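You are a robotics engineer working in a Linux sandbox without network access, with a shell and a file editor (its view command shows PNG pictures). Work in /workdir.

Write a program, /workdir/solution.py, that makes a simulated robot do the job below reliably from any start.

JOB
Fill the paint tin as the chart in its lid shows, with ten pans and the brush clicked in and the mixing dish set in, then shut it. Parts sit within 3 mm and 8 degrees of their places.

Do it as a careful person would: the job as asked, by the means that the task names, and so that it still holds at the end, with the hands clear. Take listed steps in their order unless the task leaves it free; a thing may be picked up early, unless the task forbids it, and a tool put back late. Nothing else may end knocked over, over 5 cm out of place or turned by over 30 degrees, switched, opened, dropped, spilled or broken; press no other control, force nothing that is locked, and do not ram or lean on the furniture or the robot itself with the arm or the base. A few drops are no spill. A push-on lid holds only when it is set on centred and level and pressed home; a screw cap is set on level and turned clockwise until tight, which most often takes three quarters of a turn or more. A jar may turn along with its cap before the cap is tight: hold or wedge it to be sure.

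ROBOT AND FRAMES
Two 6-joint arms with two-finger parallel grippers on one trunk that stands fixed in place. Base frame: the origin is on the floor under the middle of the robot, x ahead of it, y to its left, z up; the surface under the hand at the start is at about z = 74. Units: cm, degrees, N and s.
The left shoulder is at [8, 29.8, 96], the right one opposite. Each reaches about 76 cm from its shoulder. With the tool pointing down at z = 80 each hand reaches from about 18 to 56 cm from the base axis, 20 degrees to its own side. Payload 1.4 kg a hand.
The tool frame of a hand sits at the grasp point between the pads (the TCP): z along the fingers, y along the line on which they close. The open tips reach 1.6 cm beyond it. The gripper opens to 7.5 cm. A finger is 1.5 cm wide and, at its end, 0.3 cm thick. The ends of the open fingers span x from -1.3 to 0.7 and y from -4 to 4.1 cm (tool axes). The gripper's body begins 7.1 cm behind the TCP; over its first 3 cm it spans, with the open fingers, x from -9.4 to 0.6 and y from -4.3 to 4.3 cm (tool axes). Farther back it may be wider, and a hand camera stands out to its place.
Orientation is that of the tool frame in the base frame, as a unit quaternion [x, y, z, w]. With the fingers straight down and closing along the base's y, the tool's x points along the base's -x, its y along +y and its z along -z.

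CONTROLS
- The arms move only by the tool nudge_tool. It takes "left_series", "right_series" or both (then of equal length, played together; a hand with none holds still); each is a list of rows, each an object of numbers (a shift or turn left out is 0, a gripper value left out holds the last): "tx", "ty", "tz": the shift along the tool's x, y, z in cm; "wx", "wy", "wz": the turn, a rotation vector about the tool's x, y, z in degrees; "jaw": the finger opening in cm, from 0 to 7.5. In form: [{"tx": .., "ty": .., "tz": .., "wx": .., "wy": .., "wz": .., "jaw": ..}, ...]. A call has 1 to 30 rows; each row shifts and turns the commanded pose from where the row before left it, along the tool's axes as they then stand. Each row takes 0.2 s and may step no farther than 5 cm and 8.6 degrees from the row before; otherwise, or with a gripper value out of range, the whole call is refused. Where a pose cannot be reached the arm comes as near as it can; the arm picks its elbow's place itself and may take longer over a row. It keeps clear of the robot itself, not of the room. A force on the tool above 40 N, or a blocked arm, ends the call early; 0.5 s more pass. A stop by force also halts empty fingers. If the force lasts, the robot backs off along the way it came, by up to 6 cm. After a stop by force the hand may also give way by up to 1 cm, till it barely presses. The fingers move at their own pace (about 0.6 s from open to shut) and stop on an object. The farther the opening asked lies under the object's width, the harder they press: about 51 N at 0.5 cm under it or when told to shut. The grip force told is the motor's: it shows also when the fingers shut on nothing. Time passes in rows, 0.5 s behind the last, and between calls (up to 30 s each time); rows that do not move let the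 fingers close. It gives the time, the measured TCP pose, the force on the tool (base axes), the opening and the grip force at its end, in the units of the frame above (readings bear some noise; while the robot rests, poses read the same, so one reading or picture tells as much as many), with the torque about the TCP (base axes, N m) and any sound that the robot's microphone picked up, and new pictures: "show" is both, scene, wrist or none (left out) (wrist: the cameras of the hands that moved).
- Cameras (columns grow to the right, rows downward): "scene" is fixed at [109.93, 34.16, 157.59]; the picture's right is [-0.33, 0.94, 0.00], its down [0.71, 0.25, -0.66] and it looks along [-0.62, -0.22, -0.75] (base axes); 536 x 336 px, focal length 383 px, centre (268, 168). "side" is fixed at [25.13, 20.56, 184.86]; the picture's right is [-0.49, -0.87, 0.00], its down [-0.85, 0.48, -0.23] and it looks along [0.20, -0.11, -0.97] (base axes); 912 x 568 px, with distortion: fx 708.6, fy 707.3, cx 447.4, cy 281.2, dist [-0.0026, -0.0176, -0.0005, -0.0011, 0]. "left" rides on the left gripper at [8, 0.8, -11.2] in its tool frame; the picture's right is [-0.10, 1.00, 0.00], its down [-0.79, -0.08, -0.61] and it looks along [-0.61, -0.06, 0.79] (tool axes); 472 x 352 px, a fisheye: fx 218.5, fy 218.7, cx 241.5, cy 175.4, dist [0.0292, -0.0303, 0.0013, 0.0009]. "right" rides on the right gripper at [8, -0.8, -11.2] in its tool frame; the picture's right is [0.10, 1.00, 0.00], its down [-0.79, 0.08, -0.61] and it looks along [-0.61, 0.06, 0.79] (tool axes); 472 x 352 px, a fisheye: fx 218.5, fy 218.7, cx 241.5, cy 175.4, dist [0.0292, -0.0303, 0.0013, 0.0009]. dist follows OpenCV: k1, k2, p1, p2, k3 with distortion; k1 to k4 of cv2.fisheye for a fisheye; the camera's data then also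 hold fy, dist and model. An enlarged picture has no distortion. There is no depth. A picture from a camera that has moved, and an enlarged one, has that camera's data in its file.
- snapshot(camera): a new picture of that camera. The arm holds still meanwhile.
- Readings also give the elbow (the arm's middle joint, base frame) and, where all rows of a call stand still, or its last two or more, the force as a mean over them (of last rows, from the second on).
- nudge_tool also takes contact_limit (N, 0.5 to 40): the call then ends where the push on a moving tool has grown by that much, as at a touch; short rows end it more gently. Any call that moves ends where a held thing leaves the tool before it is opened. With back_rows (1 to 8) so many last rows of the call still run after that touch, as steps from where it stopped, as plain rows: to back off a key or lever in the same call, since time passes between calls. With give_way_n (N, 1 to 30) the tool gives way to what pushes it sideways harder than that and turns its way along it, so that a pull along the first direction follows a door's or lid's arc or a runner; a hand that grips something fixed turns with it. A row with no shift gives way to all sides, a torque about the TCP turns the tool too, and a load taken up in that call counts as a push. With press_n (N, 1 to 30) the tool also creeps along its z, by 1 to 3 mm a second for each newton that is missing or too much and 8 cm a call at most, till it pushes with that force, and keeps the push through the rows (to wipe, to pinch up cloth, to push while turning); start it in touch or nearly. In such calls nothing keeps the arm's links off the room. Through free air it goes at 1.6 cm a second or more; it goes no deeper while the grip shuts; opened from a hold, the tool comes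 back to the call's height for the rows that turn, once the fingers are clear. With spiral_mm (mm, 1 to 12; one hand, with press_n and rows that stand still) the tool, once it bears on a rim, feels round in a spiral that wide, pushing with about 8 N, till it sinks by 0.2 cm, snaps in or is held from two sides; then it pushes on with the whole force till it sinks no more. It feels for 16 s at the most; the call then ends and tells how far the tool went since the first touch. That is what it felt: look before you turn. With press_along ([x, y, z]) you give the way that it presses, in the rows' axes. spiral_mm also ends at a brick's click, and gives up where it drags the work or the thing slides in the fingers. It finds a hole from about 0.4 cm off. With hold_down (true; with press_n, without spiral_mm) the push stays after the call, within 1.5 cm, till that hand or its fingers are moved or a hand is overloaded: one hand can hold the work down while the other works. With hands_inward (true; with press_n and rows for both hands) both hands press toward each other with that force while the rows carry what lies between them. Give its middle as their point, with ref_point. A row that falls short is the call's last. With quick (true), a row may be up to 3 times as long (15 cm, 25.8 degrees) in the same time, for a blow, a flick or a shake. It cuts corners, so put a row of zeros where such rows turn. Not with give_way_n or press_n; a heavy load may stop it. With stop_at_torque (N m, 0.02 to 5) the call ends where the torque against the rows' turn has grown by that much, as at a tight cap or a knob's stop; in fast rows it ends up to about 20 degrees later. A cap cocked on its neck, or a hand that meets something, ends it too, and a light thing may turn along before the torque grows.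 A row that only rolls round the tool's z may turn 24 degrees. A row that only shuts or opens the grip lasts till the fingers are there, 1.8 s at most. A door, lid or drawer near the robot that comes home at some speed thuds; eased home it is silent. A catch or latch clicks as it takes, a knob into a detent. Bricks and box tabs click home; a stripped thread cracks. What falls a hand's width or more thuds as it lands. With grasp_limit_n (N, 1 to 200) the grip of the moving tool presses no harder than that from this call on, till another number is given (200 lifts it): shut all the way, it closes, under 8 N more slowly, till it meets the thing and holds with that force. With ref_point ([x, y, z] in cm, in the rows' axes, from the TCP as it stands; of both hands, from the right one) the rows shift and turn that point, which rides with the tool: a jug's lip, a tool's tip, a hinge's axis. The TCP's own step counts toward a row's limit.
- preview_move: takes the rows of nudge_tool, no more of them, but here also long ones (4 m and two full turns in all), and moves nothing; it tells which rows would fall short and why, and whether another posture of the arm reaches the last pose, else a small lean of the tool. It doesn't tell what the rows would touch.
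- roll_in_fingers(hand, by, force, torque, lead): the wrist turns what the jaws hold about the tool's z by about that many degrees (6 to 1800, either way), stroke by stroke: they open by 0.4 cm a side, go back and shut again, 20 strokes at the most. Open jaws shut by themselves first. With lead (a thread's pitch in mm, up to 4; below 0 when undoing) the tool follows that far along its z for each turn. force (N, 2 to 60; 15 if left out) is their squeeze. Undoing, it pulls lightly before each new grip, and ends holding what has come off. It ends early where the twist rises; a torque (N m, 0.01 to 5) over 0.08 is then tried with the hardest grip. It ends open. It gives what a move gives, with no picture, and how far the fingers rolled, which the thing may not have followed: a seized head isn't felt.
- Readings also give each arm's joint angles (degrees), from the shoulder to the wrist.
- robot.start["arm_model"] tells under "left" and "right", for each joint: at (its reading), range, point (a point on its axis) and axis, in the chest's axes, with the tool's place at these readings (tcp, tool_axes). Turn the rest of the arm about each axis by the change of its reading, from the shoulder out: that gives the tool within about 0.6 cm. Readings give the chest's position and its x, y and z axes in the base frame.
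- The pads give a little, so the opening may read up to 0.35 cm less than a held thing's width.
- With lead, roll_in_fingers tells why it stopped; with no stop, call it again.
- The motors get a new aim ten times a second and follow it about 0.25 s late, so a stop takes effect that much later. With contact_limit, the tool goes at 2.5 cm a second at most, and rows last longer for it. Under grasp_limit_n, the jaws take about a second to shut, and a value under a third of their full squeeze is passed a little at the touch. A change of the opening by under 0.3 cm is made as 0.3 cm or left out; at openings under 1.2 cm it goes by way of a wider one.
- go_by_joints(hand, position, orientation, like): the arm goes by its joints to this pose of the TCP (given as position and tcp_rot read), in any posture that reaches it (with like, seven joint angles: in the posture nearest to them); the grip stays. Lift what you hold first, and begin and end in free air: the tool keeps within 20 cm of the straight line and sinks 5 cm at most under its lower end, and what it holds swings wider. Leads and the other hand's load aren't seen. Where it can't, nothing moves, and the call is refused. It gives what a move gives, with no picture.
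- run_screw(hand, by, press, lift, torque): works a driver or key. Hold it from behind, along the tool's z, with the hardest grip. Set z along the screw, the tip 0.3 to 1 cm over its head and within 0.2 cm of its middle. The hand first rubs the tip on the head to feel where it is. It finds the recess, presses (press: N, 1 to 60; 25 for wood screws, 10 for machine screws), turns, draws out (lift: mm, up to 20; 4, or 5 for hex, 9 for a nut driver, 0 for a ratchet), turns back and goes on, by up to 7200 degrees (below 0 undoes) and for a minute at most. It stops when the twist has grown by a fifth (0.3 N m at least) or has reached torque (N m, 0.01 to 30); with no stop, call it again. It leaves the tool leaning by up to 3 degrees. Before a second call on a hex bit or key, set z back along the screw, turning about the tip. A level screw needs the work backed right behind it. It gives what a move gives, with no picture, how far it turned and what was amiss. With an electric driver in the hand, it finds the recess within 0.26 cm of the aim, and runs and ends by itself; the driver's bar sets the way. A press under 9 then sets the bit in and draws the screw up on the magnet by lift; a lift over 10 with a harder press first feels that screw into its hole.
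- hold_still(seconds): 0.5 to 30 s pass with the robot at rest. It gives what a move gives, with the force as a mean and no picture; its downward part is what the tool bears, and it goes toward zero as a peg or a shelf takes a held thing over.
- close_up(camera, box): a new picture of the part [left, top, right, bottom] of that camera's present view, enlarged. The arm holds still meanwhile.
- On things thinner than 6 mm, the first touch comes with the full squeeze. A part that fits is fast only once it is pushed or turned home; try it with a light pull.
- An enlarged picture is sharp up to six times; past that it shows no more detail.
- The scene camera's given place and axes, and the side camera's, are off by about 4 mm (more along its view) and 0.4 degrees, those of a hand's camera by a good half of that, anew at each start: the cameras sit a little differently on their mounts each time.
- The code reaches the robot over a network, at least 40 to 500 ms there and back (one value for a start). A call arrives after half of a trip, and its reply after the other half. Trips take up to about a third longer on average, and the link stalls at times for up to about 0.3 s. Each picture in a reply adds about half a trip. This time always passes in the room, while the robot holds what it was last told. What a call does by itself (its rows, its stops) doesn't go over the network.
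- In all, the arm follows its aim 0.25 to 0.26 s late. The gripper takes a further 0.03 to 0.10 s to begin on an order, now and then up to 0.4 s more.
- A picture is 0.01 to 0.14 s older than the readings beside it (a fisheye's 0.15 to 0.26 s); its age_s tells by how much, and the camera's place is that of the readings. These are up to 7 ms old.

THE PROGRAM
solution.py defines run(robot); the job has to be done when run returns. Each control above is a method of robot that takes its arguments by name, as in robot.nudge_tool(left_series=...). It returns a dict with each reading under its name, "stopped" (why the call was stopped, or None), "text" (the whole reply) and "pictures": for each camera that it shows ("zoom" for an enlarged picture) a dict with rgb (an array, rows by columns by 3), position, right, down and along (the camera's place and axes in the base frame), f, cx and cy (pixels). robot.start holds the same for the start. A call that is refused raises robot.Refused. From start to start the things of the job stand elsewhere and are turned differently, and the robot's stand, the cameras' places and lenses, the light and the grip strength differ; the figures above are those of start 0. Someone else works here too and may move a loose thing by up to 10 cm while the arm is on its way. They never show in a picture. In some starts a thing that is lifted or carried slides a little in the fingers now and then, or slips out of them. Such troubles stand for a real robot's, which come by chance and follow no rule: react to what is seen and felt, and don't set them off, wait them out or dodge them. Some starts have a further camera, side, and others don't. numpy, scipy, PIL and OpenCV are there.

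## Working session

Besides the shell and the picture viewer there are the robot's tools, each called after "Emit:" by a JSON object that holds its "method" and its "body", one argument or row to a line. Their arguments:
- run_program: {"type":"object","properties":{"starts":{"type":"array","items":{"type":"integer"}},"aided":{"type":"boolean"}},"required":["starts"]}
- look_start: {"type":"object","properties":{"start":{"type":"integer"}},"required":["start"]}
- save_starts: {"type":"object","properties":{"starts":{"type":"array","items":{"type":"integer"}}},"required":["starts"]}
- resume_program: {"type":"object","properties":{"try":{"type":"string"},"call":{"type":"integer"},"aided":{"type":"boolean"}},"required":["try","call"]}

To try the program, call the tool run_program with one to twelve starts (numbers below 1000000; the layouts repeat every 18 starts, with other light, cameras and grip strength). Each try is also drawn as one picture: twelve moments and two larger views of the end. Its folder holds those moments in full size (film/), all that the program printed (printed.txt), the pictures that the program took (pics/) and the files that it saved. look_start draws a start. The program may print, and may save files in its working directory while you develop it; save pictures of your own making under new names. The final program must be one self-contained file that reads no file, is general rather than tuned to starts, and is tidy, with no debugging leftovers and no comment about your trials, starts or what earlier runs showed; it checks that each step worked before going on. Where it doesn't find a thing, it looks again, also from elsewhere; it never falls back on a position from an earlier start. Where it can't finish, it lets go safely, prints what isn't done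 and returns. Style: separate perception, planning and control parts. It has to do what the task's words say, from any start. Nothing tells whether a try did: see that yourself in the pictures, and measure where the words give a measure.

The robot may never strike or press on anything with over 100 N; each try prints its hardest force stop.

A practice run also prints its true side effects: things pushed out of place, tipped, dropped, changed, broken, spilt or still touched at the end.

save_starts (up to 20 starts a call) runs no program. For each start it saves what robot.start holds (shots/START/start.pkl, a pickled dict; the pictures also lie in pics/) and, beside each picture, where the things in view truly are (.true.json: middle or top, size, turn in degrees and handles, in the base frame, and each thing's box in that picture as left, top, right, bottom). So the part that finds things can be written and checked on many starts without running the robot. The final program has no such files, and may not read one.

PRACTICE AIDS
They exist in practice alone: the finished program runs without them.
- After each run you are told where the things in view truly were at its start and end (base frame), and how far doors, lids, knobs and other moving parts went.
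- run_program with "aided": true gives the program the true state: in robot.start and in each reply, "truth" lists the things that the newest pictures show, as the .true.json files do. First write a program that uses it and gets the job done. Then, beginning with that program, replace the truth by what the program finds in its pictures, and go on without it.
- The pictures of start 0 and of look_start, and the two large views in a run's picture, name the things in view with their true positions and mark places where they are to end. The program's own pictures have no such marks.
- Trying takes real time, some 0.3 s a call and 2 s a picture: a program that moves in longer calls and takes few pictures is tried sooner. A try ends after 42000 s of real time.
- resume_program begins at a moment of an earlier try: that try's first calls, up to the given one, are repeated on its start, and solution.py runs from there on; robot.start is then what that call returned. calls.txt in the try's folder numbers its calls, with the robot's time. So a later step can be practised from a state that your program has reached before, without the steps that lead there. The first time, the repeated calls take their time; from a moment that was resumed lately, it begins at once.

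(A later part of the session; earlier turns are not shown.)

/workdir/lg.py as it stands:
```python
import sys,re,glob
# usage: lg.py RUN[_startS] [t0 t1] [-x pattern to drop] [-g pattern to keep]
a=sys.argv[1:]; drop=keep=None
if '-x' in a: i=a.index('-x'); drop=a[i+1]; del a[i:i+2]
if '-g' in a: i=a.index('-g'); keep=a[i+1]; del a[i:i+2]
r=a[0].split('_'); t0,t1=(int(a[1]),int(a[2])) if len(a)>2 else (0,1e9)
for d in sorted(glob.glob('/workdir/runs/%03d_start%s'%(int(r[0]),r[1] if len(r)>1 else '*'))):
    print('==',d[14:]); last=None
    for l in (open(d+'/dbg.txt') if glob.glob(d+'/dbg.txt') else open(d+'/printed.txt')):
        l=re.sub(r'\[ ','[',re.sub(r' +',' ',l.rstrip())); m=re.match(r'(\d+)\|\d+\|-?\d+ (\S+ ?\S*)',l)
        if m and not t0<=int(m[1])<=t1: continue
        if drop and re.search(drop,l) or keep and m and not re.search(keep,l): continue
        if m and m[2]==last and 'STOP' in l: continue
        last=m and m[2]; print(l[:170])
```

```bash
cd /workdir; python3 lg.py 54_53 60 175 | cut -c1-200; echo ------; python3 lg.py 54_53 1010 1190 | cut -c1-200
```

```text
== 054_start53
63|59|27 see tin (1.00 347 [-0.45 -0.66 -0.56 -0.84 -0.12 0.3 ] [0.44])
65|60|27 line up 0.10
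65|61|28 held (0.92 [-0.09 -0. 0.06 -0.61 4.96 -0.18])
65|62|29 see tin (0.97 330 [-0.15 -0.09 0.01 0.06 -0.24 -0.11] [0.3])
68|64|30 see tin (0.97 321 [-0.01 -0.1 -0.03 0.01 0.05 0.03] [0.25])
68|64|30 sunk 0.21 0.41 [-1.3 0.2 3.8] False
68|64|30 dodge 0.00
69|66|31 see tin (0.96 323 [0.06 -0.02 0.09 0.06 0.05 -0.14] [0.29])
71|68|32 see tin (0.96 321 [0.08 0.17 0.22 0.17 -0.13 0.04] [0.3])
71|68|32 pull 1.11 0.84
74|69|32 line up 0.08
74|70|33 held (1.00 [0. -0. 0. 0. 0. -0.03])
74|71|34 see tin (0.95 326 [-0.17 0. -0.17 -0.14 0.02 -0.04] [0.28])
76|73|35 see tin (0.98 322 [-0.08 -0.1 -0.06 0.03 0.08 0.04] [0.18])
76|73|35 sunk 0.17 0.33 [-6.2 2.5 2.5] False
76|73|35 dodge 0.00
77|75|36 see tin (0.98 326 [0.06 0. 0.11 0.01 -0.07 -0.02] [0.23])
79|77|37 see tin (0.95 320 [0.09 0.11 0.13 0.1 -0.02 -0.03] [0.31])
79|77|37 pull 1.01 0.84
82|78|37 line up 0.15
82|79|38 held (0.88 [0.01 0. -0. -0.2 -0.12 -0.18])
82|80|39 see tin (0.95 323 [-0.09 -0.03 -0.2 -0.16 -0.01 0.03] [0.29])
85|81|39 line up 0.23
87|82|39 line up 0.03
87|83|40 held (1.00 [0. -0. -0. 0. -0. 0.03])
87|84|41 see tin (0.97 331 [-0.02 -0.02 -0.01 0.05 -0.04 -0.01] [0.24])
89|86|42 see tin (1.00 299 [-0. -0.08 -0.03 -0.13 0.14 0.03] [0.35])
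89|86|42 sunk 0.08 0.33 [-3.7 2.1 2.6] False
91|87|42 press 6 [-4.8 2.5 4.4] False
93|88|42 press 11 [-3.1 1.8 8.7] False
95|89|42 press 16 [-0.8 -0.5 11.4] False
97|90|42 press 21 [1.4 -0.6 13.9] False
100|91|42 press 26 [-3.5 2.2 15.5] False
105|96|43 see tin (0.97 348 [0.28 0.02 0.24 -0.06 0.17 -0.19] [0.29])
105|97|44 seated purple (0.78 [0.53 0.42 0.09 1.97 -14.84 -3.24])
105|97|44 DONE purple False False
105|97|44 PART purple 1 purple [51.2 9.28 76.36]
107|100|45 hover purple ((purple 0.95) (blank 0.91) (blank 0.84) (blank 0.84) (blank 0.83) (blank 0.83)) [0.49 0.41 -0.3 5.16 -12.03 -1.15]
107|101|46 see tin (1.00 386 [0.18 0.06 -0.36 0.06 -0.01 0.16] [0.4])
107|101|46 plan 8.12 4 8 3.00 False
112|104|47 hover purple ((purple 0.93) (blank 0.93) (blank 0.90) (blank 0.90) (blank 0.85) (blank 0.81) (blank 0.78)) [-0.22 0.18 0.67 3.18 -0.47 0.45]
112|105|48 see tin (1.00 309 [-0.27 0.15 0.59 0.38 -0.18 -0.26] [0.24])
112|105|48 plan 4.86 11 0.00 3.00 True
121|108|49 hover purple ((purple 0.71) (blank 0.91)) [-0.1 0.07 -0.06 -0.66 0.75 -179.94]
121|109|50 see tin (0.97 269 [-0.14 0.12 -0.08 0.08 0.97 0.44] [0.45])
121|109|50 plan 1.56 11 0.00 3.00 True
124|111|51 take (0.69 6.32 [0.02 -0.21 -0.78 -0.46 -2.17 -0.14])
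129|114|52 take (0.65 2.41 [0.26 -0.16 -0.34 0.03 1.77 0.11])
132|116|53 take (0.66 0.72 [-0.01 -0.16 0.09 0.62 0.05 0.22])
134|117|53 gripped 2.88 53.80
134|118|54 see tin (1.00 240 [-0.19 -0.25 0. -0.05 -0.27 -0.06] [0.43])
136|120|55 see tin (1.00 250 [0.12 0.06 0.17 0.09 0.06 -0.14] [0.55])
136|120|55 pull 1.01 0.81
146|125|56 see tin (0.95 364 [0.55 -0.03 -0.51 -0.45 -0.78 -0.21] [0.43])
149|126|56 line up 0.10
149|127|57 held (1.00 [-0. 0.01 -0. 0.02 -0. -0.09])
149|128|58 see tin (0.93 312 [-0.45 0.08 -0.04 0.28 -0.18 0.24] [0.29])
151|129|58 line up 0.13
154|130|58 line up 0.04
154|131|59 held (1.00 [-0. 0. -0. 0.02 -0. -0.06])
154|132|60 see tin (0.93 318 [-0.02 -0.04 -0.01 -0.06 0.03 -0.01] [0.31])
156|133|60 line up 0.02
156|134|61 held (1.00 [-0. 0. -0. 0.02 -0. -0.09])
156|135|62 see tin (0.95 323 [-0.01 -0.04 -0. 0.03 0.04 0.03] [0.27])
158|137|63 see tin (0.99 331 [0.17 -0.08 -0.02 -0.03 0.12 -0.01] [0.23])
158|137|63 sunk 0.05 0.20 [-6.9 2.7 3.1] False
160|138|63 press 6 [-6.9 3.1 4.7] False
162|139|63 press 11 [-6.7 2.6 6.7] False
164|140|63 press 16 [-0.5 0.1 11. ] False
166|141|63 heard: snap
166|141|63 press 21 [-7.6 3.1 12.3] True
172|146|64 see tin (0.95 337 [0.21 0.09 0.21 -0.18 0.05 -0.01] [0.42])
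172|147|65 seated purple (0.95 [-0.01 0.08 0.1 0.24 0.71 -0.06])
172|147|65 DONE purple True True
172|147|65 PART pink 0 pink [42.11 -3.74 76.68]
------
== 054_start53
1013|763|271 see shut None
1013|764|272 see tin (1.00 342 [0.1 -0.07 -0.09 -0.03 0.15 -0.25] [0.13])
1013|764|272 LID open False
1016|767|273 see tin (1.00 335 [-0.25 0.1 -0.08 0.08 -0.06 0.2 ] [0.18])
1016|769|275 spot [72.69 24.02 75.2 ] 4.92 ()
1016|770|276 spot [72.69 28.22 75.2 ] 4.80 ()
1016|771|277 spot [39.69 7.52 75.2 ] 4.08 ((brown 0.88) (black 0.79))
1016|771|277 drag (0 [-4.56 -5.75 2.18] [-7.25 -3.81 0.48 -1.3 -1.03 -27.95])
1022|774|278 see tin (1.00 311 [-0.2 -0.71 -0.08 -0.62 0.01 0.09] [0.34])
1025|776|279 see tin (1.00 328 [-0.4 -0.07 0.02 -0.13 -0.2 0.3 ] [0.38])
1025|776|279 pinch [0.46 0.25 1.19]
1027|778|280 see tin (1.00 320 [-0.08 -0.03 -0.05 -0.05 0.03 -0.02] [0.4])
1027|778|280 pinch [0.24 0.44 0.6 ]
1030|780|281 see tin (1.00 323 [-0.01 -0.01 -0.01 -0.01 0.02 -0.03] [0.4])
1030|780|281 pinch [0.26 0.5 0.59]
1032|782|282 see tin (1.00 273 [-0.01 0.02 0.08 0.22 -0.05 0.11] [0.3])
1032|782|282 pinch [-0.07 -0.06 -0.33]
1033|783|282 pinched 0.26
1043|790|283 see tin (1.00 321 [0.09 0.11 -0.12 -0.44 3.26 -0.49] [0.3])
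1043|790|283 swing 4.52 1 [5.31 17.55 2.29] 0 90.00
1057|796|284 see tin (0.83 235 [0.38 0.12 -1.14 -3.83 -1.23 0.76] [0.26])
1060|798|285 see tin (0.79 191 [-0.44 0. 0.15 -0.64 -0.07 0.04] [0.3])
1060|798|285 pinch [0.54 0. 1.29]
1063|800|286 see tin None
1076|806|287 see tin (1.00 333 [0.4 0.8 0.72 4.76 1.36 -1.02] [0.15])
1076|806|287 LID open False
1076|806|287 swing 4.51 1 [5.31 17.55 2.29] 0 90.00
1085|811|288 see tin (0.83 231 [0.01 -0.89 -0.77 -4.26 -1.25 0.96] [0.31])
1088|813|289 see tin (0.80 200 [-0.48 0.05 0.2 -0.47 0.1 0.12] [0.3])
1088|813|289 pinch [0.43 -0.16 1.57]
1091|815|290 see tin (0.69 126 [0.16 0.01 -0.03 0.09 -0.19 -0.05] [0.3])
1091|815|290 pinch [-0.18 -0.06 0.06]
1093|816|290 pinched 0.19
1093|817|291 see tin None
1099|818|291 firm [-0.18 0.44 0.18 -1.07 -0.64 -0.83] 0.19 [0.7 -1.4 2.3] (89.50 ((46.30 16.50 75.40) -121.00 0))
1104|821|291 left lid (89.20 ((46.30 16.50 75.40) -121.00 0))
1117|827|292 see tin (0.72 146 [1.17 12.19 3.52 5.07 -21.43 177.04] [0.41])
1117|827|292 LID open False
1120|830|293 see tin (0.71 125 [0.08 11.63 -0.28 9.1 2.19 -1.65] [0.29])
1120|832|295 spot [53.47 -2.54 75.2 ] 4.57 ()
1120|832|295 drag None
1120|832|295 swing 2.84 1 [-0.81 17.55 2.29] 0 100.00
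1134|837|296 see tin None
1146|842|297 see tin (0.99 299 [0.11 -0.02 0.35 -0.05 -0.01 -179.63] [0.24])
1146|842|297 LID open False
1146|842|297 swing 4.52 1 [5.31 17.55 2.29] 0 90.00
1155|847|298 see tin (0.83 232 [0.01 -0.87 -1. -4.19 -1.41 0.78] [0.31])
1158|849|299 see tin (0.80 194 [-0.46 -0. 0.12 -0.58 -0.07 0.04] [0.3])
1158|849|299 pinch [0.55 -0.12 1.26]
1161|851|300 see tin (0.68 120 [0.01 0.09 0.04 0.25 0.14 -0.09] [0.3])
1161|851|300 pinch [-0.09 0.09 0.1 ]
1163|852|300 pinched 0.19
1163|853|301 see tin None
1169|854|301 firm [-0.18 0.38 0.03 -1.28 -0.8 -0.68] 0.19 [0.1 -3.2 2.1] (90.30 ((46.50 16.20 75.40) -124.00 0))
1174|857|301 left lid (89.90 ((46.50 16.20 75.40) -124.00 0))
1187|863|302 see tin None
1187|863|302 LID standing False
```

```bash
cd /workdir; wc -l src/*.py; cat src/r_lid.py src/w_run.py
```

```text
   215 src/a_geom.py
   141 src/b_edges.py
   252 src/c_shapes.py
   103 src/d_find.py
   324 src/e_parts.py
    98 src/f_refit.py
   107 src/g_scene.py
   120 src/h_kin.py
   219 src/i_grasp.py
   111 src/j_lid.py
   199 src/m_arm.py
    99 src/n_hand.py
   135 src/p_survey.py
   385 src/q_parts.py
   143 src/r_lid.py
   125 src/w_run.py
    41 src/x0.py
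     8 src/x1.py
    45 src/x2.py
    51 src/x4.py
  2921 total
# =============================================================================
# Control: shutting the lid
# =============================================================================

PINCH_OPENING, PIVOT_FORCE = 1.8, 6
CATCH = np.array([0.0, -4.6, LID_TOP])
LID_TRIES = {"open": 10, "standing": 5, "down": 4}


def open_lid(scene):
    return scene.tin @ lid_frame(scene.raised)


def pinch_wall(hand, scene, pinch):
    """Take the lid or the base by its wall. False if that fails, or if the tin has moved meanwhile."""
    def tray():
        return open_lid(scene) if pinch[1, 3] > TIN_HALF[1] else scene.tin

    planned = tray() @ pinch
    hand.go(shift(z=HOVER) @ planned, scene.fence, jaw=PINCH_OPENING)
    if not see_tin(hand, scene) or length((tray() @ pinch - planned)[:2, 3]) > 4.5:
        return False
    for height in (1.3,) + (0.03,) * 9:
        if not hand.land(shift(z=height) @ tray() @ pinch, 1.8) or not see_tin(hand, scene):
            break
        error = (inverse(tray()) @ hand.tool - pinch)[:3, 3]
        dbg('pinch', error)
        if error[2] < 0.1 and length(error[:2]) < 0.45:
            hand.grip(0.0)
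            dbg('pinched', hand.jaw)
            if hand.jaw < 0.6:
                return True
            hand.grip(PINCH_OPENING)
    hand.rise(HOVER)
    return False


def move_tin(hands, scene, judge):
    """Draw the tin by its wall to where judge(scene) gives a lower cost."""
    if not look_round_tin(hands, scene):
        return
    plan = plan_drag([hand.kin for hand in hands], scene, judge)
    dbg('drag', plan and (plan[0], plan[1][:3, 3], step_between(scene.tin, plan[2])))
    if plan is None:
        return
    hand, pinch, goal = hands[plan[0]], plan[1], plan[2]
    if pinch_wall(hand, scene, pinch):
        grip = inverse(scene.tin) @ hand.tool
        start = shift(z=0.4) @ scene.tin
        swing = turn([0, 0, wrap(heading(goal[:3, 0]) - heading(start[:3, 0]))])
        end = pose(swing @ start[:3, :3], [*goal[:2, 3], start[2, 3]])
        hand.follow([m @ grip for m in [start] + line_between(start, end, 0.6, 3.0)])
        hand.sink(0.6)
        scene.tin = hand.tool @ inverse(grip)
        hand.let_go(1.4)
        see_tin(hand, scene)


def stand_lid_up(hand, scene, swing):
    """Swing the lid up by its wall and let go of it."""
    if not pinch_wall(hand, scene, swing.pinches[0]):
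        return
    see_tin(hand, scene)
    offset = pose(position=(inverse(open_lid(scene)) @ hand.tool - swing.pinches[0])[:3, 3])
    path = [scene.tin @ lid_frame(max(angle, scene.raised)) @ offset @ pinch
            for angle, pinch in zip(swing.angles, swing.pinches)]
    held = hand.follow(path[1:swing.firm])
    dbg('firm', step_between(path[swing.firm - 1], hand.tool), hand.jaw, hand.force, LIDNOW(hand))
    if held and swing.pivot:
        hand.grip(0.0, grasp_limit_n=PIVOT_FORCE)
        hand.follow(path[swing.firm:])
        dbg('swung', step_between(path[-1], hand.tool), hand.jaw, hand.force, LIDNOW(hand))
    hand.grip(PINCH_OPENING, grasp_limit_n=FULL_GRIP)
    away = 2.2 * (scene.tin @ lid_frame(swing.angles[-1] - 15))[:3, 2]
    hand.follow(line_between(hand.tool, pose(position=away) @ hand.tool, 0.7))
    hand.rise(scene.tin[2, 3] + 19.0 - hand.tool[2, 3])
    dbg('left lid', LIDNOW(hand))


def push_lid_over(hands, scene):
    """Tip the standing lid onto the base with the shut fingers. Gives whether its catch clicked."""
    index, poses = plan_poke([hand.kin for hand in hands], scene, [push_path(x) for x in (0.0, -3.0, 3.0)])
    hand, path = hands[index], scene.tin @ poses
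    hand.go(path[0], scene.fence, jaw=0.0)
    hand.clicked = False
    hand.follow([m for a, b in zip(path, path[1:]) for m in line_between(a, b, 1.0)])
    dbg('pushed', hand.force, LIDNOW(hand))
    hand.rise(HOVER + 5.0)
    return hand.clicked


def see_shut_tin(hand, scene, enlarged=False):
    """Measure the shut tin from where the hand is. False if it is not in sight."""
    view = hand.zoom(apply(scene.tin, [0, 0, LID_TOP]), 17.0) if enlarged else hand.look()
    fit = find_shut_tin(view, scene.tin)
    dbg('see shut', fit and (fit.share, fit.count, step_between(scene.tin, fit.pose)))
    if fit is not None:
        scene.tin = fit.pose
    return fit is not None


def lid_state(hands, scene, just_raised):
    """Look whether the lid lies "open" or "down" on the base; if neither is seen, it is "standing".

    A lid that was just raised does not count as down: from behind it shows the same label.
    """
    for hand in itertools.islice(glances(hands, scene), 1 if just_raised else 3):
        if not just_raised and see_shut_tin(hand, scene, True):
            return "down"
        if see_tin(hand, scene):
            return "open"
    return "standing"


def raise_lid(hands, scene, allowed_cost):
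    """Stand the lid up in the best way, after drawing the tin to a better place if that way is too hard."""
    kins = [hand.kin for hand in hands]
    for limit in (allowed_cost, 2 * SWING_COST):
        if plan_swing(kins, scene)[0] > limit:
            move_tin(hands, scene, lambda scene: plan_swing(kins, scene)[0])
    cost, index, swing = plan_swing(kins, scene)
    dbg('swing', cost, index, swing.pinches[0][:3, 3], swing.pivot, swing.angles[-1])
    if np.isfinite(cost):
        stand_lid_up(hands[index], scene, swing)
        scene.failures.append(scene.tin @ swing.poses[0])
        scene.misses["pivot"] += swing.pivot > 0


def shut_lid(hands, scene):
    """Stand the lid up, tip it over and press it home. Gives whether it was heard and seen to shut."""
    tries, state, latched = collections.Counter(), None, False
    while True:
        state = lid_state(hands, scene, state == "open")
        dbg('LID', state, latched)
        tries[state] += 1
        if state == "down" and latched or tries[state] > LID_TRIES[state]:
            return state == "down" and latched
        if state == "open":
            raise_lid(hands, scene, SWING_COST if tries[state] % 3 else 0.0)
        elif state == "standing":
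            latched = push_lid_over(hands, scene)
        else:
            latched = poke(hands, scene, CATCH, lambda hand: see_shut_tin(hand, scene), 0.5)
# =============================================================================
# The job
# =============================================================================


def search_round_tin(hands, scene, name):
    look_round_tin(hands, scene)
    if scene.get(name) is None:
        search_near(nearest_hand(hands, scene.tin[:3, 3]), scene, name, scene.tin[:3, 3])


def look_closer(hands, scene, name):
    """Read the paint of the loose pans from close by, the spare ones first, until one has this name."""
    pans = [part for part in scene.loose if part.name in PAINTS and name in scene.chart]
    names = [part.name for part in pans] + list(scene.seated)
    for part in sorted(pans, key=lambda part: part.name in scene.chart and names.count(part.name) == 1):
        hand = best_hand(hands, scene, part)
        if hover_over(hand, scene, part) is None and scene.get(name) is None:
            search_near(hand, scene, part.name, part.position)
        if scene.get(name) is not None:
            break


def find_part(hands, scene, name, or_stand_in=False):
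    """The part of this name, sought ever more widely if it is not known; or None."""
    while scene.get(name) is None:
        made = scene.searches[name]
        stand_in = scene.stand_in(name, 12.0 if made < 3 else np.inf) if or_stand_in else None
        if stand_in is not None or made == 2 + len(SURVEYS):
            return stand_in
        scene.searches[name] += 1
        dbg('SEARCH', name, made)
        if made < 2:
            (search_round_tin, look_closer)[made](hands, scene, name)
        else:
            survey_parts(hands, scene, SURVEYS[made - 2], lambda: scene.get(name) is not None)
    return scene.get(name)


def fill_seat(hands, scene, name):
    """Keep at one part until it is in its seat, or is nowhere to be found."""
    kins = [hand.kin for hand in hands]
    for _ in range(10):
        part = None if name in scene.seated else find_part(hands, scene, name, True)
        if part is None:
            return
        dbg('PART', name, _, part.name, part.position)
        if seating_cost(kins, scene, name) > DRAG_COST:
            move_tin(hands, scene, lambda scene: filling_cost(kins, scene))
        place_part(hands, scene, part, name)


def check_seats(hands, scene):
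    """Look over the filled tin. Parts that turn up elsewhere lose their seats; gives those seen nowhere."""
    doubtful = sorted(scene.seated)
    for hand in glances(hands, scene):
        if see_tin(hand, scene):
            doubtful = [name for name in doubtful if see_seated(hand, scene, name) is None]
        dbg('CHECK', doubtful)
        if not doubtful:
            break
    unseen = []
    for name in doubtful:
        scene.seated.remove(name)
        part = find_part(hands, scene, name)
        if part is None or scene.in_seat(part):
            scene.seat(name)
            unseen += [name] * (part is None)
    return unseen


def guarded(step, hands, *arguments):
    """Run a step. If a move is refused or a measurement breaks down, let go and give None."""
    try:
        return step(hands, *arguments)
    except Exception as trouble:
        dbg('TROUBLE', traceback.format_exc())
        print(f"The step {step.__name__} was broken off: {trouble}")
        for hand in hands:
            hand.free()
        return None


def take_stock(hands, scene):
    """Find the tin, its chart and the parts. False if there is nothing to work on."""
    for hand in reversed(hands):
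        hand.calibrate()
    if not survey_tin(hands, scene):
        return False
    for survey in SURVEYS:
        survey_parts(hands, scene, survey, lambda: not scene.missing())
        if len(scene.missing()) <= 2:
            break
    if len(scene.missing()) == len(scene.seats):
        return False
    scene.set_fence()
    dbg('MISSING', scene.missing(), scene.fence)
    return True


def do_job(hands, scene):
    """Gives a list of what is not done."""
    if not any(guarded(take_stock, hands, scene) for _ in range(2)):
        return ["the open tin and its parts were not found"]
    for _ in range(3):
        for name in scene.seats:
            guarded(fill_seat, hands, scene, name)
        unseen = guarded(check_seats, hands, scene) or []
        undone = [f"{name} is not in its place" for name in scene.seats if name not in scene.seated]
        dbg('FILLED', undone, unseen)
        if not undone:
            break
    else:
        return undone + ["the lid is left open"]
    if not any(guarded(shut_lid, hands, scene) for _ in range(2)):
        undone.append("the lid was not heard and seen to shut")
    return undone + [f"{name} was put in, but was not seen there in the end" for name in unseen]


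def run(robot):
    hands, scene = make_hands(robot), Scene()
    undone = do_job(hands, scene)
    for hand in hands:
        hand.park(scene.fence)
    print("Not done: " + "; ".join(undone) + "." if undone else "The tin is filled and shut.")
```

```bash
cd /workdir; cat src/p_survey.py src/g_scene.py
```

```text
# =============================================================================
# Control: looking for things
# =============================================================================

# Hand (0 left, 1 right), azimuth and tilt of the poses from which the table is surveyed.
STATIONS = [(0, 10, 17), (0, -25, 17), (1, -25, 17), (1, 10, 17), (0, 45, 17), (0, 80, 17), (0, 75, -8),
            (0, 25, -8), (0, -25, -8), (1, -55, 17), (1, -25, -8), (1, 25, -8), (1, 50, 17), (1, 80, 4)]

# Ever finer surveys: the least strength of a spot, how often it may be looked at, the number of stations.
SURVEYS = [(5.0, 1, 5), (2.3, 2, len(STATIONS)), (1.6, 2, len(STATIONS))]


def visit_stations(hands, scene):
    """Go to each station in turn, and give the hand that is there."""
    for index, azimuth, tilt in STATIONS:
        hand = hands[index]
        hand.go(hand.station(azimuth, *((34, 103) if tilt > 0 else (26, 97)), tilt), scene.fence, jaw=7.5)
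        yield hand


def sight_tin(hand, scene):
    """Look for the open tin anywhere before the hand. Gives the view and the tin's fit or None."""
    view = hand.look()
    ahead = view.position + 17.0 * unit(view.pose[:3, 2] * [1, 1, 0])
    rough = search_tin(view, shift(*(ahead[:2] - [0, 5.9]), TABLE_Z + 0.8), 24.0, np.arange(0, 360, 8), 0.5)
    view = hand.zoom(apply(rough, [0, 5.9, 0]), 16.0)
    fit = find_tin(view, rough, 8.0, scene.chart)
    dbg('tin', fit and (fit.share, fit.count, fit.pose[:3, 3], read_chart(view, fit)))
    return view, fit if fit is not None and abs(fit.pose[2, 3] - TABLE_Z) < 6.0 else None


def survey_tin(hands, scene):
    """Find the open tin; if its chart is not known, read it until two views agree."""
    charts = []
    for first in visit_stations(hands, scene):
        for hand in itertools.chain([first], glances(hands, scene)):
            view, fit = sight_tin(hand, scene)
            if fit is None:
                break
            scene.tin, scene.raised = fit.pose, fit.extra[0]
            charts.append(read_chart(view, fit))
            scene.chart = scene.chart or (charts[-1] if charts[-1] in charts[:-1] else None)
            if scene.chart:
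                return True
    return False


def see_tin(hand, scene, held=None):
    """Measure the tin anew from where the hand is. False if it is not in sight."""
    view = hand.look()
    if held is not None:
        cover_solid(view, apply(hand.tool, held.corners), 0.15)
    for part in scene.seated_parts():
        cover_solid(view, part.corners, 0.15)
    fit = track_tin(view, scene.tin, scene.raised, scene.chart)
    dbg('see tin', fit and (fit.share, fit.count, step_between(scene.tin, fit.pose), fit.extra))
    if fit is not None:
        scene.tin, scene.raised = fit.pose, fit.extra[0]
    return fit is not None


def examine(hand, scene, done, least, wanted, tin_too=False):
    """Look closely at the spots in view, the plainest first, until done() holds."""
    checked = []
    for place, strength in find_spots(hand.look()):
        if done() or strength < least or len(checked) >= 14:
            break
        if (wanted(place) and (tin_too or not scene.on_tin(place, 1.0))
                and all(length(place - other) > 3.5 for other in checked)):
            checked.append(place)
            parts = find_parts(hand.zoom(place, 7.5), place)
            dbg('spot', place, strength, [(part.name, part.share) for part in parts])
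            scene.absorb(parts, tin_too)
    return checked


def survey_parts(hands, scene, survey, done):
    """Search the table from station after station, until done() holds."""
    least, tries, stations = survey
    checked = []

    def wanted(place):
        in_reach = min(length((place - hand.kin.shoulder)[:2]) for hand in hands) < 73.0 and place[0] > 5.0
        return (in_reach and length((place - hand.tool[:3, 3])[:2]) < 42.0
                and all(part.distance(place) > 2.0 for part in scene.loose if part.name != "blank")
                and sum(length(place - other) < 2.5 for other in checked) < tries)

    for hand in itertools.islice(visit_stations(hands, scene), stations):
        checked += examine(hand, scene, done, least, wanted)
        if done():
            break


def look_out(hand, place):
    """A pose from which the hand's camera overlooks the surroundings of a place."""
    offset = (place - hand.kin.shoulder)[:2]
    azimuth = heading(offset) * hand.outward
    radius = np.clip(length(offset) - 6.0, 22.0, 48.0)
    return hand.station(azimuth, radius, 93.0, np.interp(radius, (22.0, 48.0), (-5.0, 20.0)))


def search_near(hand, scene, name, place):
    """Look for a part round the place where it was lost, also on the tin."""
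    for side in (0.0, 12.0, -12.0):
        hand.go(look_out(hand, place + side * unit(np.cross(UP, place - hand.kin.shoulder))), scene.fence, jaw=7.5)
        if length((place - scene.tin[:3, 3])[:2]) < 28.0:
            see_tin(hand, scene)
        for tin_too in (False, True):
            examine(hand, scene, lambda: scene.get(name) is not None, 2.0,
                    lambda spot: length((spot - place)[:2]) < 16.0 and scene.on_tin(spot, 1.0) == tin_too, tin_too)
        if scene.get(name) is not None:
            return True
    return False


def glances(hands, scene):
    """Overlook the tin from straight ahead, then from either side; gives the hand each time."""
    middle = apply(scene.tin, [0, 3.0, 0])
    hand = nearest_hand(hands, middle)
    for side in (0.0, 10.0, -10.0):
        place = middle + side * unit(np.cross(UP, middle - hand.kin.shoulder))
        hand.go(shift(z=2.0) @ look_out(hand, place), scene.fence, jaw=7.5)
        yield hand


def look_round_tin(hands, scene):
    """Measure the tin anew, and take in what lies near it. False if it is nowhere to be found."""
    middle = apply(scene.tin, [0, 5.9, 0])
    hand = nearest_hand(hands, middle)
    hand.go(look_out(hand, middle), scene.fence, jaw=7.5)
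    if not see_tin(hand, scene):
        return survey_tin(hands, scene)
    examine(hand, scene, lambda: False, 3.5, lambda spot: scene.on_tin(spot, 12.0)
            and all(part.distance(spot) > 2.0 for part in scene.loose))
    return True
# =============================================================================
# Perception: what is known of the table
# =============================================================================


class Scene:
    """The tin, the loose parts and the parts already in the tin, as last seen."""

    def __init__(self):
        self.tin, self.raised, self.chart = None, 0.0, None
        self.loose, self.seated = [], set()
        self.ground, self.fence, self.rest = None, None, None
        self.failures, self.lost_at = [], {}
        self.searches, self.misses = collections.Counter(), collections.Counter()

    @property
    def seats(self):
        """Each part's pose in the tin, in the order of the leaflet: two rows, dish, brush."""
        seats = {}
        for row in (range(5), range(5, 10)):
            for i in sorted(row, key=lambda i: length(apply(self.tin, [*CELLS[i], 0])[:2])):
                seats[self.chart[i]] = shift(*CELLS[i], TIN_FLOOR + PAN_HALF[2])
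        return {**seats, "dish": DISH_SEAT, "brush": BRUSH_SEAT}

    def with_tin(self, tin):
        other = copy.copy(self)
        other.tin = tin
        return other

    def get(self, name):
        return max((part for part in self.loose if part.name == name), key=lambda part: part.share, default=None)

    def stand_in(self, name, within=np.inf):
        """The toppled pan, its paint not in sight, that is most likely the one of this name; or None.

        With within, it has to lie so near to where that pan was lost.
        """
        def away(part):
            return part.apart(self.lost_at[name]) if name in self.lost_at else 100.0

        blanks = [part for part in self.loose if part.name == "blank" and name in self.chart and away(part) < within
                  and part.position @ self.fence[0] < self.fence[1] + 5.0 and self.ground.distance(part.position) < 12]
        return max(blanks, key=lambda part: part.share + 0.5 * (abs(part.pose[2, 2]) < 0.6) - away(part) / 20.0,
                   default=None)

    def missing(self):
        return [name for name in self.seats if name not in self.seated and self.get(name) is None]

    def forget(self, part):
        self.loose = [other for other in self.loose if other.name != part.name or other.apart(part.position) > 3.0]

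    def seat(self, name):
        self.seated.add(name)
        self.loose = [part for part in self.loose if part.name != name or not self.on_tin(part.position, 1.0)]

    def in_seat(self, part):
        return part.name in self.seats and part.apart((self.tin @ self.seats[part.name])[:3, 3]) < 0.6

    def on_tin(self, place, margin):
        x, y, _ = apply(inverse(self.tin), place)
        return abs(x) < TIN_HALF[0] + margin and abs(y - TIN_HALF[1]) < 2 * TIN_HALF[1] + margin

    def absorb(self, parts, tin_too=False):
        """Take in newly seen parts; those on the tin only if asked."""
        for part in parts:
            if self.on_tin(part.position, 0.0) and not (tin_too and self.is_stray(part)):
                continue
            if part.position[0] < 3.0 or self.ground is not None and self.ground.distance(part.position) > 30.0:
                continue
            if part.name == "blank" and any(other.name != "blank" and other.distance(part.position) < 1.5
                                            for other in self.loose):
                continue
            self.loose = [other for other in self.loose if other.apart(part.position) >
                          (5.0 if other.name == part.name != "blank" else 1.5 + (other.name == "blank"))]
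            self.loose.append(part)

    def is_stray(self, part):
        """Whether what is seen on the tin is a loose part, and neither a seated one nor a patch of the chart."""
        if (part.name in (*self.seated, "blank")
                or any(part.apart(other.position) < 0.8 for other in self.seated_parts())):
            return False
        if apply(inverse(self.tin), part.position)[1] < TIN_HALF[1]:
            return True
        on_patch = any(name == part.name and part.apart(apply(self.tin, [x, LID_Y + y, CHART_Z])) < 1.0
                       for (x, y), name in zip(CELLS, self.chart))
        return part.share > (0.9 if on_patch else 0.75)

    def seated_parts(self):
        return [Part(name, self.tin @ seat) for name, seat in self.seats.items() if name in self.seated]

    def obstacles(self, part):
        """Boxes that the fingers have to keep clear of when they take a part."""
        boxes = [other for other in self.loose if other.name != "blank" and other.apart(part.position) > 1.0]
        for middle in (0.0, LID_Y):
            for a, b, _ in rectangle_sides([0, middle, TIN_RIM / 2], *(TIN_HALF - 0.15), 0.0):
                half = np.abs(b - a) / 2 + [0.15, 0.15, TIN_RIM / 2]
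                boxes.append(Part("wall", self.tin @ pose(position=(a + b) / 2), half=half))
        return [box for box in boxes + self.seated_parts() if box.distance(part.position) < 8.0]

    def set_fence(self):
        """Take the strip in which the parts lie as known ground; the leaflet stands beyond it."""
        points = np.concatenate([part.corners for part in self.loose if part.name in self.seats])[:, :2]
        middle, (a, b), angle = cv2.minAreaRect(points.astype(np.float32))
        self.ground = Part("ground", shift(*middle, LYING_Z) @ spin(z=angle), half=np.array([a / 2, b / 2, 5.0]))
        normal = turn([0, 0, angle + 90 * (a > b)])[:, 0]
        normal *= np.sign(normal[:2] @ middle)
        self.fence = normal, float(np.max(points @ normal[:2])) + 1.5
```

```bash
cd /workdir; cat src/q_parts.py
```

```text
# =============================================================================
# Control: taking a part, seating it, putting it down
# =============================================================================

# Heights over the seat at which a pan meets the ribs, the brush meets its clips, and the brush rests in them.
ON_RIBS, AT_CLIPS, IN_CLIPS = 0.35, 0.3, 0.05
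BRUSH_OVER_REST = 0.47


def best_hand(hands, scene, part):
    return min(hands, key=lambda hand: plan_grasp(hand.kin, scene, within_reach(hand.kin, scene, part))[0])


def hover_over(hand, scene, part):
    """Look at a part from above its best grasp. Gives the part, the grasp and whether it is direct; or None."""
    cost, grasp, _ = plan_grasp(hand.kin, scene, within_reach(hand.kin, scene, part))
    for _ in range(4):
        scene.forget(part)
        if not np.isfinite(cost):
            break
        planned = within_reach(hand.kin, scene, part).pose @ grasp.tool
        if not hand.go(shift(z=HOVER) @ planned, scene.fence, jaw=grasp.opening):
            scene.failures.append(planned)
        view = hand.zoom(part.position, 4.0 + part.half[1])
        seen = [other for other in find_parts(view, part.position) if other.apart(part.position) < 9.0]
        same = [other for other in seen if other.name == part.name
                or (part.name == "blank" or other.name == "blank" and not part.upright)
                and other.apart(part.position) < 2.5]
        found = min(same, key=lambda other: other.apart(part.position), default=None) or refit_lying(view, part)
        dbg('hover', part.name, [(p.name, p.share) for p in seen], found and step_between(part.pose, found.pose))
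        scene.absorb(seen)
        if found is None or not same and part.half is PAN_HALF and paint_name(view, found.pose) != part.name:
            scene.failures.append(planned)
            break
        part = found
        scene.forget(part)
        scene.loose.append(part)
        if scene.on_tin(part.position, 4.0):
            see_tin(hand, scene)
        cost, grasp, onward = plan_grasp(hand.kin, scene, within_reach(hand.kin, scene, part), near=hand.tool)
        dbg('plan', cost, grasp.tilt, grasp.lean, grasp.width, onward)
        gap = step_between(hand.tool, shift(z=HOVER) @ part.pose @ grasp.tool)
        if np.isfinite(hand.kin.strain(part.pose @ grasp.tool)) and length(gap[:3]) < 4.0 and length(gap[3:]) < 16.0:
            return part, grasp, onward
    return None


def approach(hand, part, grasp):
    """Bring the open fingers round a part. Gives the part as last seen; None if they do not get there."""
    hand.land(shift(z=1.2) @ part.pose @ grasp.tool, 1.5, jaw=grasp.opening)
    for looks in range(5):
        part = refit_lying(hand.zoom(part.position, 1.8 + part.half[1]), part)
        dbg('take', part and (part.share, grasp.miss(part, hand.tool), step_between(part.pose @ grasp.tool, hand.tool)))
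        if part is None or grasp.miss(part, hand.tool) < 1.1 + 0.25 * looks:
            return part
        if looks > 1 and grasp.miss(part, hand.tool) > 3.5:
            break
        for landings in range(7):
            if not hand.land(part.pose @ grasp.tool, 1.8) or grasp.miss(part, hand.tool) < 0.8 + 0.1 * landings:
                break
    return None


def close_on_brush(hand, grasp):
    """Shut the fingers by steps while they bear on the brush's rest, so that a leaning hand sinks as they close.

    Gives the height of the brush's axis, as this touch tells it.
    """
    for jaw in (grasp.width + 0.6, grasp.width + 0.3):
        hand.grip(jaw)
        hand.feel_down(1.0)
        dbg('closing', hand.jaw, hand.tool[:3, 3])
    hand.grip(0.0, grasp_limit_n=5)
    dbg('closing', hand.jaw, hand.tool[:3, 3])
    return apply(hand.tool, finger_points(grasp.width, (0.0,)))[:, 2].min() + BRUSH_OVER_REST


def approach_brush(hand, part, grasp):
    """Lower the fingers astride the brush onto what it lies on, and close them lightly. Gives the brush, or None."""
    def zoom():
        return hand.zoom(part.position, 1.5 + part.half[1])

    def miss():
        return grasp.miss(part, hand.sunk_to(part.pose @ grasp.tool))

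    def height():
        return (hand.tool - part.pose @ grasp.tool)[2, 3]

    for looks in range(6):
        for _ in range(4 if looks else 1):
            if not hand.aim(part.pose @ grasp.tool, 1.3 if looks else 2.0, jaw=grasp.opening):
                return None
            if miss() < 0.5 + 0.1 * looks:
                break
        part = refit_lying(zoom(), part)
        dbg('aim', part and (part.share, miss(), part.position))
        if part is None:
            return None
        if looks and miss() < 0.7 + 0.1 * looks:
            hand.sink(height())
            hand.feel_down(2.0)
            view = zoom()
            part = refit_lying(view, part)
            dbg('astride', part and (part.share, (hand.tool - part.pose @ grasp.tool)[:3, 3], miss(), hand.force))
            if part is None:
                return None
            if height() < 0.4 and miss() < 2.0:
                rise = np.clip(close_on_brush(hand, grasp) - part.position[2], -0.7, 0.5)
                dbg('rise', rise)
                return refit_brush_at_height(view, part.slid(view.position, rise)) or part
            hand.relax()
            hand.sink(-1.5)
    return None


def lifts_tin(hand, scene, held):
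    """Pull lightly at a part that is held in the tin. If the tin comes along, it is set back."""
    def height():
        see_tin(hand, scene, held)
        return np.array([hand.tool[2, 3], apply(inverse(scene.tin), hand.tool[:3, 3])[2]])

    before = height()
    hand.sink(-1.6)
    risen, freed = height() - before
    dbg('pull', risen, freed)
    if risen < 0.7 or freed > 0.25 * risen:
        return False
    hand.feel_down(6.0)
    return True


def take(hand, scene, part, grasp):
    """Close the fingers on a part and lift it. Gives the part in the tool's frame, or None."""
    part, held = (approach_brush if part.name == "brush" else approach)(hand, part, grasp), None
    if part is not None:
        tool = hand.tool
        hand.grip(0.0, grasp_limit_n=FULL_GRIP)
        held = in_fingers(part, hand.tool if part.name == "brush" else tool)
        dbg('gripped', hand.jaw, hand.squeeze)
        if not grasp.width - 0.45 < hand.jaw < grasp.opening - 0.4:
            held = None
        elif scene.on_tin(part.position, 0.0) and lifts_tin(hand, scene, held):
            held = None
            if scene.in_seat(part):
                scene.seat(part.name)
        if held is None:
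            hand.grip(grasp.opening)
    hand.sink(-1.0)
    hand.rise(HOVER - 1.0)
    return held


def see_held(hand, held, anew=False):
    """The held part as it now sits in the fingers; None if it is not to be made out."""
    view = hand.zoom(apply(hand.tool, held.position), 1.2 + held.half[1])
    part = refit_held(view, held.at(hand.tool @ held.pose), anew)
    dbg('held', part and (part.share, step_between(hand.tool @ held.pose, part.pose)))
    return part and part.at(inverse(hand.tool) @ part.pose)


def seat_error(scene, seat, held, tool):
    """How far a held part is from its seat, along the tin's axes; the worse of its two ends."""
    ends = np.array([[0, 1, 0], [0, -1, 0]]) * min(held.half[1], 2.0)
    errors = apply(inverse(scene.tin) @ tool @ held.pose, ends) - apply(seat, ends)
    if held.name == "brush":
        errors *= [0.9, 0.7, 1.0]
    return np.abs(errors[:, :2]).max(), errors[:, 2].mean()


def dodge_after(scene, seat, held, tool, dodge):
    """How far along its row to aim a pan beside its seat: the more, the oftener it lands on its neighbour."""
    x, _, z = apply(inverse(scene.tin) @ tool, held.position) - seat[:3, 3]
    return np.clip(dodge - 0.07 * np.sign(x), -0.2, 0.2) if held.name in scene.chart and z > 0.85 else dodge / 2


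def line_up(hand, scene, seat, held, anew):
    """Hover so that lowering the shoulder alone brings the held part onto a seat.

    Gives the part as it was last seen in the fingers, and whether it is lined up.
    """
    entry = shift(z=AT_CLIPS if held.name == "brush" else ON_RIBS) @ seat

    def miss():
        return seat_error(scene, entry, held, hand.sunk_to(scene.tin @ entry @ inverse(held.pose)))[0]

    for landings in range(22):
        if not hand.aim(scene.tin @ entry @ inverse(held.pose), 1.2 if landings else 1.6) or hand.clicked:
            break
        allowed = 0.05 + 0.004 * landings
        dbg('line up', miss())
        if landings % 7 == 0 or miss() < allowed:
            held = see_held(hand, held, anew and landings == 0) if hand.holding else None
            if held is None or not see_tin(hand, scene, held):
                break
            if miss() < allowed + 0.015:
                return held, True
    return held, False


def press_home(hand, scene, point, most):
    """Push into the tin ever harder, until a click is heard."""
    for force in range(6, most + 1, 5):
        if hand.clicked or not hand.press(-scene.tin[:3, 2], apply(hand.tool, point), force):
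            break
        dbg('press', force, hand.force, hand.clicked)


def hover_over_seat(hand, scene, held):
    """Bring a held part over its seat, wherever the tin has got to. Gives the seat, or None."""
    for moves in range(4):
        cost, seat = plan_seat(hand.kin, scene, held.name, inverse(held.pose))
        above = shift(z=HOVER - 1.0) @ scene.tin @ seat @ inverse(held.pose)
        gap = step_between(hand.tool, above)
        if not np.isfinite(cost) or not hand.holding:
            break
        if moves and length(gap[:3]) < 3.5 and length(gap[3:]) < 16.0:
            return seat
        hand.go(above, scene.fence)
        if not see_tin(hand, scene, held):
            hand.go(look_out(hand, scene.tin[:3, 3]), scene.fence)
            if not see_tin(hand, scene, held):
                break
    return None


def sink_to_seat(hand, scene, seat, held, allowed):
    """Lower a lined-up part. Gives the part in the fingers, and whether it seems to have found its way in."""
    hand.sink(seat_error(scene, seat, held, hand.tool)[1] + (0.7 if held.name == "brush" else 0.3))
    see_tin(hand, scene, held)
    aside, height = seat_error(scene, seat, held, hand.tool)
    if held.name == "brush" and height < 0.48:
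        dbg('on clips', aside, height)
        resting = held.at(hand.tool @ held.pose).slid((hand.tool @ hand.mount)[:3, 3], IN_CLIPS - height)
        held = held.at(inverse(hand.tool) @ resting.pose)
        aside, height = seat_error(scene, seat, held, hand.tool)
    dbg('sunk', aside, height, hand.force, hand.clicked)
    return held, aside < allowed and height < 0.3 or aside < 0.1 and (held.name != "dish" or height < 0.4)


def seat_part(hand, scene, held):
    """Bring a held part into its seat and let go. Gives whether it clicked; None if it is not in."""
    seat = hover_over_seat(hand, scene, held)
    hand.clicked, dodge = False, 0.0
    for attempt in range(7):
        if seat is None:
            break
        held, lined_up = line_up(hand, scene, shift(x=dodge) @ seat, held, attempt % 3 == 2)
        if held is None:
            break
        held, entered = sink_to_seat(hand, scene, seat, held, 0.16 + 0.03 * attempt) if lined_up else (held, False)
        if entered:
            press_home(hand, scene, held.position, 6 if held.name == "dish" else 26)
        elif not hand.clicked:
            dodge = dodge_after(scene, seat, held, hand.tool, dodge) if lined_up else dodge
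            dbg('dodge', dodge)
            hand.relax()
            hand.clicked = lifts_tin(hand, scene, held)
        if entered or hand.clicked:
            hand.let_go(0.45 if held.name == "brush" else 0.6)
            return hand.clicked
        if not lined_up:
            seat = hover_over_seat(hand, scene, held) if attempt < 2 else None
    return None


def see_seated(hand, scene, name):
    """How a part that is seen in its seat is shifted and turned from it; None if it is not seen there."""
    seat = scene.tin @ scene.seats[name]
    part = Part(name, seat @ shift(z=0.08))
    part = refit_seated(hand.zoom(part.position, 1.8 + part.half[1]), part)
    error = None if part is None else step_between(seat, part.pose)
    dbg('seated', name, part and (part.share, error))
    near = error is not None and np.abs(error[:2]).max() < (0.8 if name == "dish" else 0.45) and abs(error[5]) < 7.0
    return error if near else None


def poke(hands, scene, point, see, tolerance):
    """Press on a point of the tin with the shut fingertips. see(hand) measures the tin anew.

    Gives whether a click was heard.
    """
    index, poses = plan_poke([hand.kin for hand in hands], scene, [[point + UP * HOVER, point]])
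    hand = hands[index]
    hand.go(scene.tin @ poses[0], scene.fence, jaw=0.0)
    hand.clicked = False
    seen_from_above = see(hand)
    for _ in range(10):
        if not hand.aim(scene.tin @ poses[1], 0.9) or not (see(hand) or seen_from_above):
            break
        miss = length((inverse(scene.tin) @ hand.sunk_to(scene.tin @ poses[1]) - poses[1])[:2, 3])
        dbg('poke', miss)
        if miss < tolerance:
            hand.feel_down(2.5)
            press_home(hand, scene, [0, 0, TIP_Z], 41)
            hand.relax()
            break
    hand.rise(HOVER)
    return hand.clicked


def click_in(hands, scene, name):
    """Press from above on a part that lies in its seat, until it clicks. Gives whether it did."""
    part = Part(name, scene.seats[name])
    for offset in (-0.9, -2.4, 0.6) if name == "brush" else (0.0, 0.0):
        point = apply(part.pose, [0, offset, 0]) + UP * (part.half[2] + 0.15)
        if poke(hands, scene, point, lambda hand: see_tin(hand, scene), 0.2 if name == "brush" else 0.3):
            return True
    return False


def settle(hands, hand, scene, name, clicked):
    """See to a part that was let go in its seat: it counts as seated, or else as loose where it lies.

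    The dish does not click; it is in if it lies level and square, and so on none of its ribs.
    """
    error = see_seated(hand, scene, name) if see_tin(hand, scene) else None
    place = scene.tin @ shift(z=ON_RIBS) @ scene.seats[name]
    if name != "dish":
        home = clicked or error is not None and click_in(hands, scene, name)
    elif error is not None:
        scene.misses[name] += 1
        home = length(error[3:]) < 1.5 + 0.5 * scene.misses[name]
    else:
        home = not search_near(hand, scene, name, place[:3, 3]) or scene.in_seat(scene.get(name))
    dbg('DONE', name, error is not None, home)
    if home:
        scene.seat(name)
    elif scene.get(name) is None:
        scene.lost_at[name] = place[:3, 3]
        scene.loose.append(Part(name, scene.tin @ shift(z=ON_RIBS) @ scene.seats[name]))


def set_down(hand, scene, held, holds):
    """Put a held part down on a bare place from where it can be taken better."""
    seen = []
    for lie, hold in plan_set_downs(hand.kin, [hand.kin, hand.partner.kin], scene, held.name, holds):
        beside = [shift(z=HOVER) @ lie @ hold @ shift(-1.5, side * held.half[1]) for side in (-1.2, 1.2)]
        hand.go(hand.kin.drawn_in(min(beside, key=hand.kin.strain), EASY_BEND), scene.fence)
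        view = hand.look()
        cover_solid(view, apply(hand.tool, held.corners), 0.4)
        seen.append((clutter(view, held.at(lie)), lie, hold))
        dbg('clutter', seen[-1][0], lie[:3, 3])
        if seen[-1][0] < 0.3 or not hand.holding:
            break
    _, lie, hold = min(seen, key=lambda option: option[0])
    hand.go(shift(z=HOVER) @ lie @ hold, scene.fence)
    if not hand.holding:
        return
    hand.land(shift(z=-3.0) @ hand.command, 1.2)
    hand.feel_down(5.0)
    place = hand.tool @ inverse(hold)
    dbg('set down', place[:3, 3], hand.force)
    hand.let_go(1.6)
    scene.loose.append(held.at(place))


def place_part(hands, scene, part, name):
    """One attempt to bring the part that is wanted, or one that may be it, to its seat or nearer to it."""
    hand = best_hand(hands, scene, part)
    plan = hover_over(hand, scene, part)
    if plan is None:
        search_near(hand, scene, part.name, part.position)
        return
    part, grasp, direct = plan
    if part.name not in (name, "blank"):
        return
    held = take(hand, scene, part, grasp)
    if held is None:
        scene.failures.append(part.pose @ grasp.tool)
        return
    scene.forget(part)
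    scene.searches[part.name] = 0
    if part.name == "brush" and scene.rest is None:
        scene.rest = part.position
    clicked = seat_part(hand, scene, held) if direct else None
    if clicked is not None:
        settle(hands, hand, scene, part.name, clicked)
        return
    scene.misses[hand.kin, part.name] += direct
    if hand.holding:
        hand.rise(2.0)
        set_down(hand, scene, held, [inverse(held.pose)] if part.upright else righting_holds(grasp))
    if scene.get(part.name) is None:
        scene.lost_at[part.name] = hand.tool[:3, 3]
        search_near(hand, scene, part.name, hand.tool[:3, 3])
```

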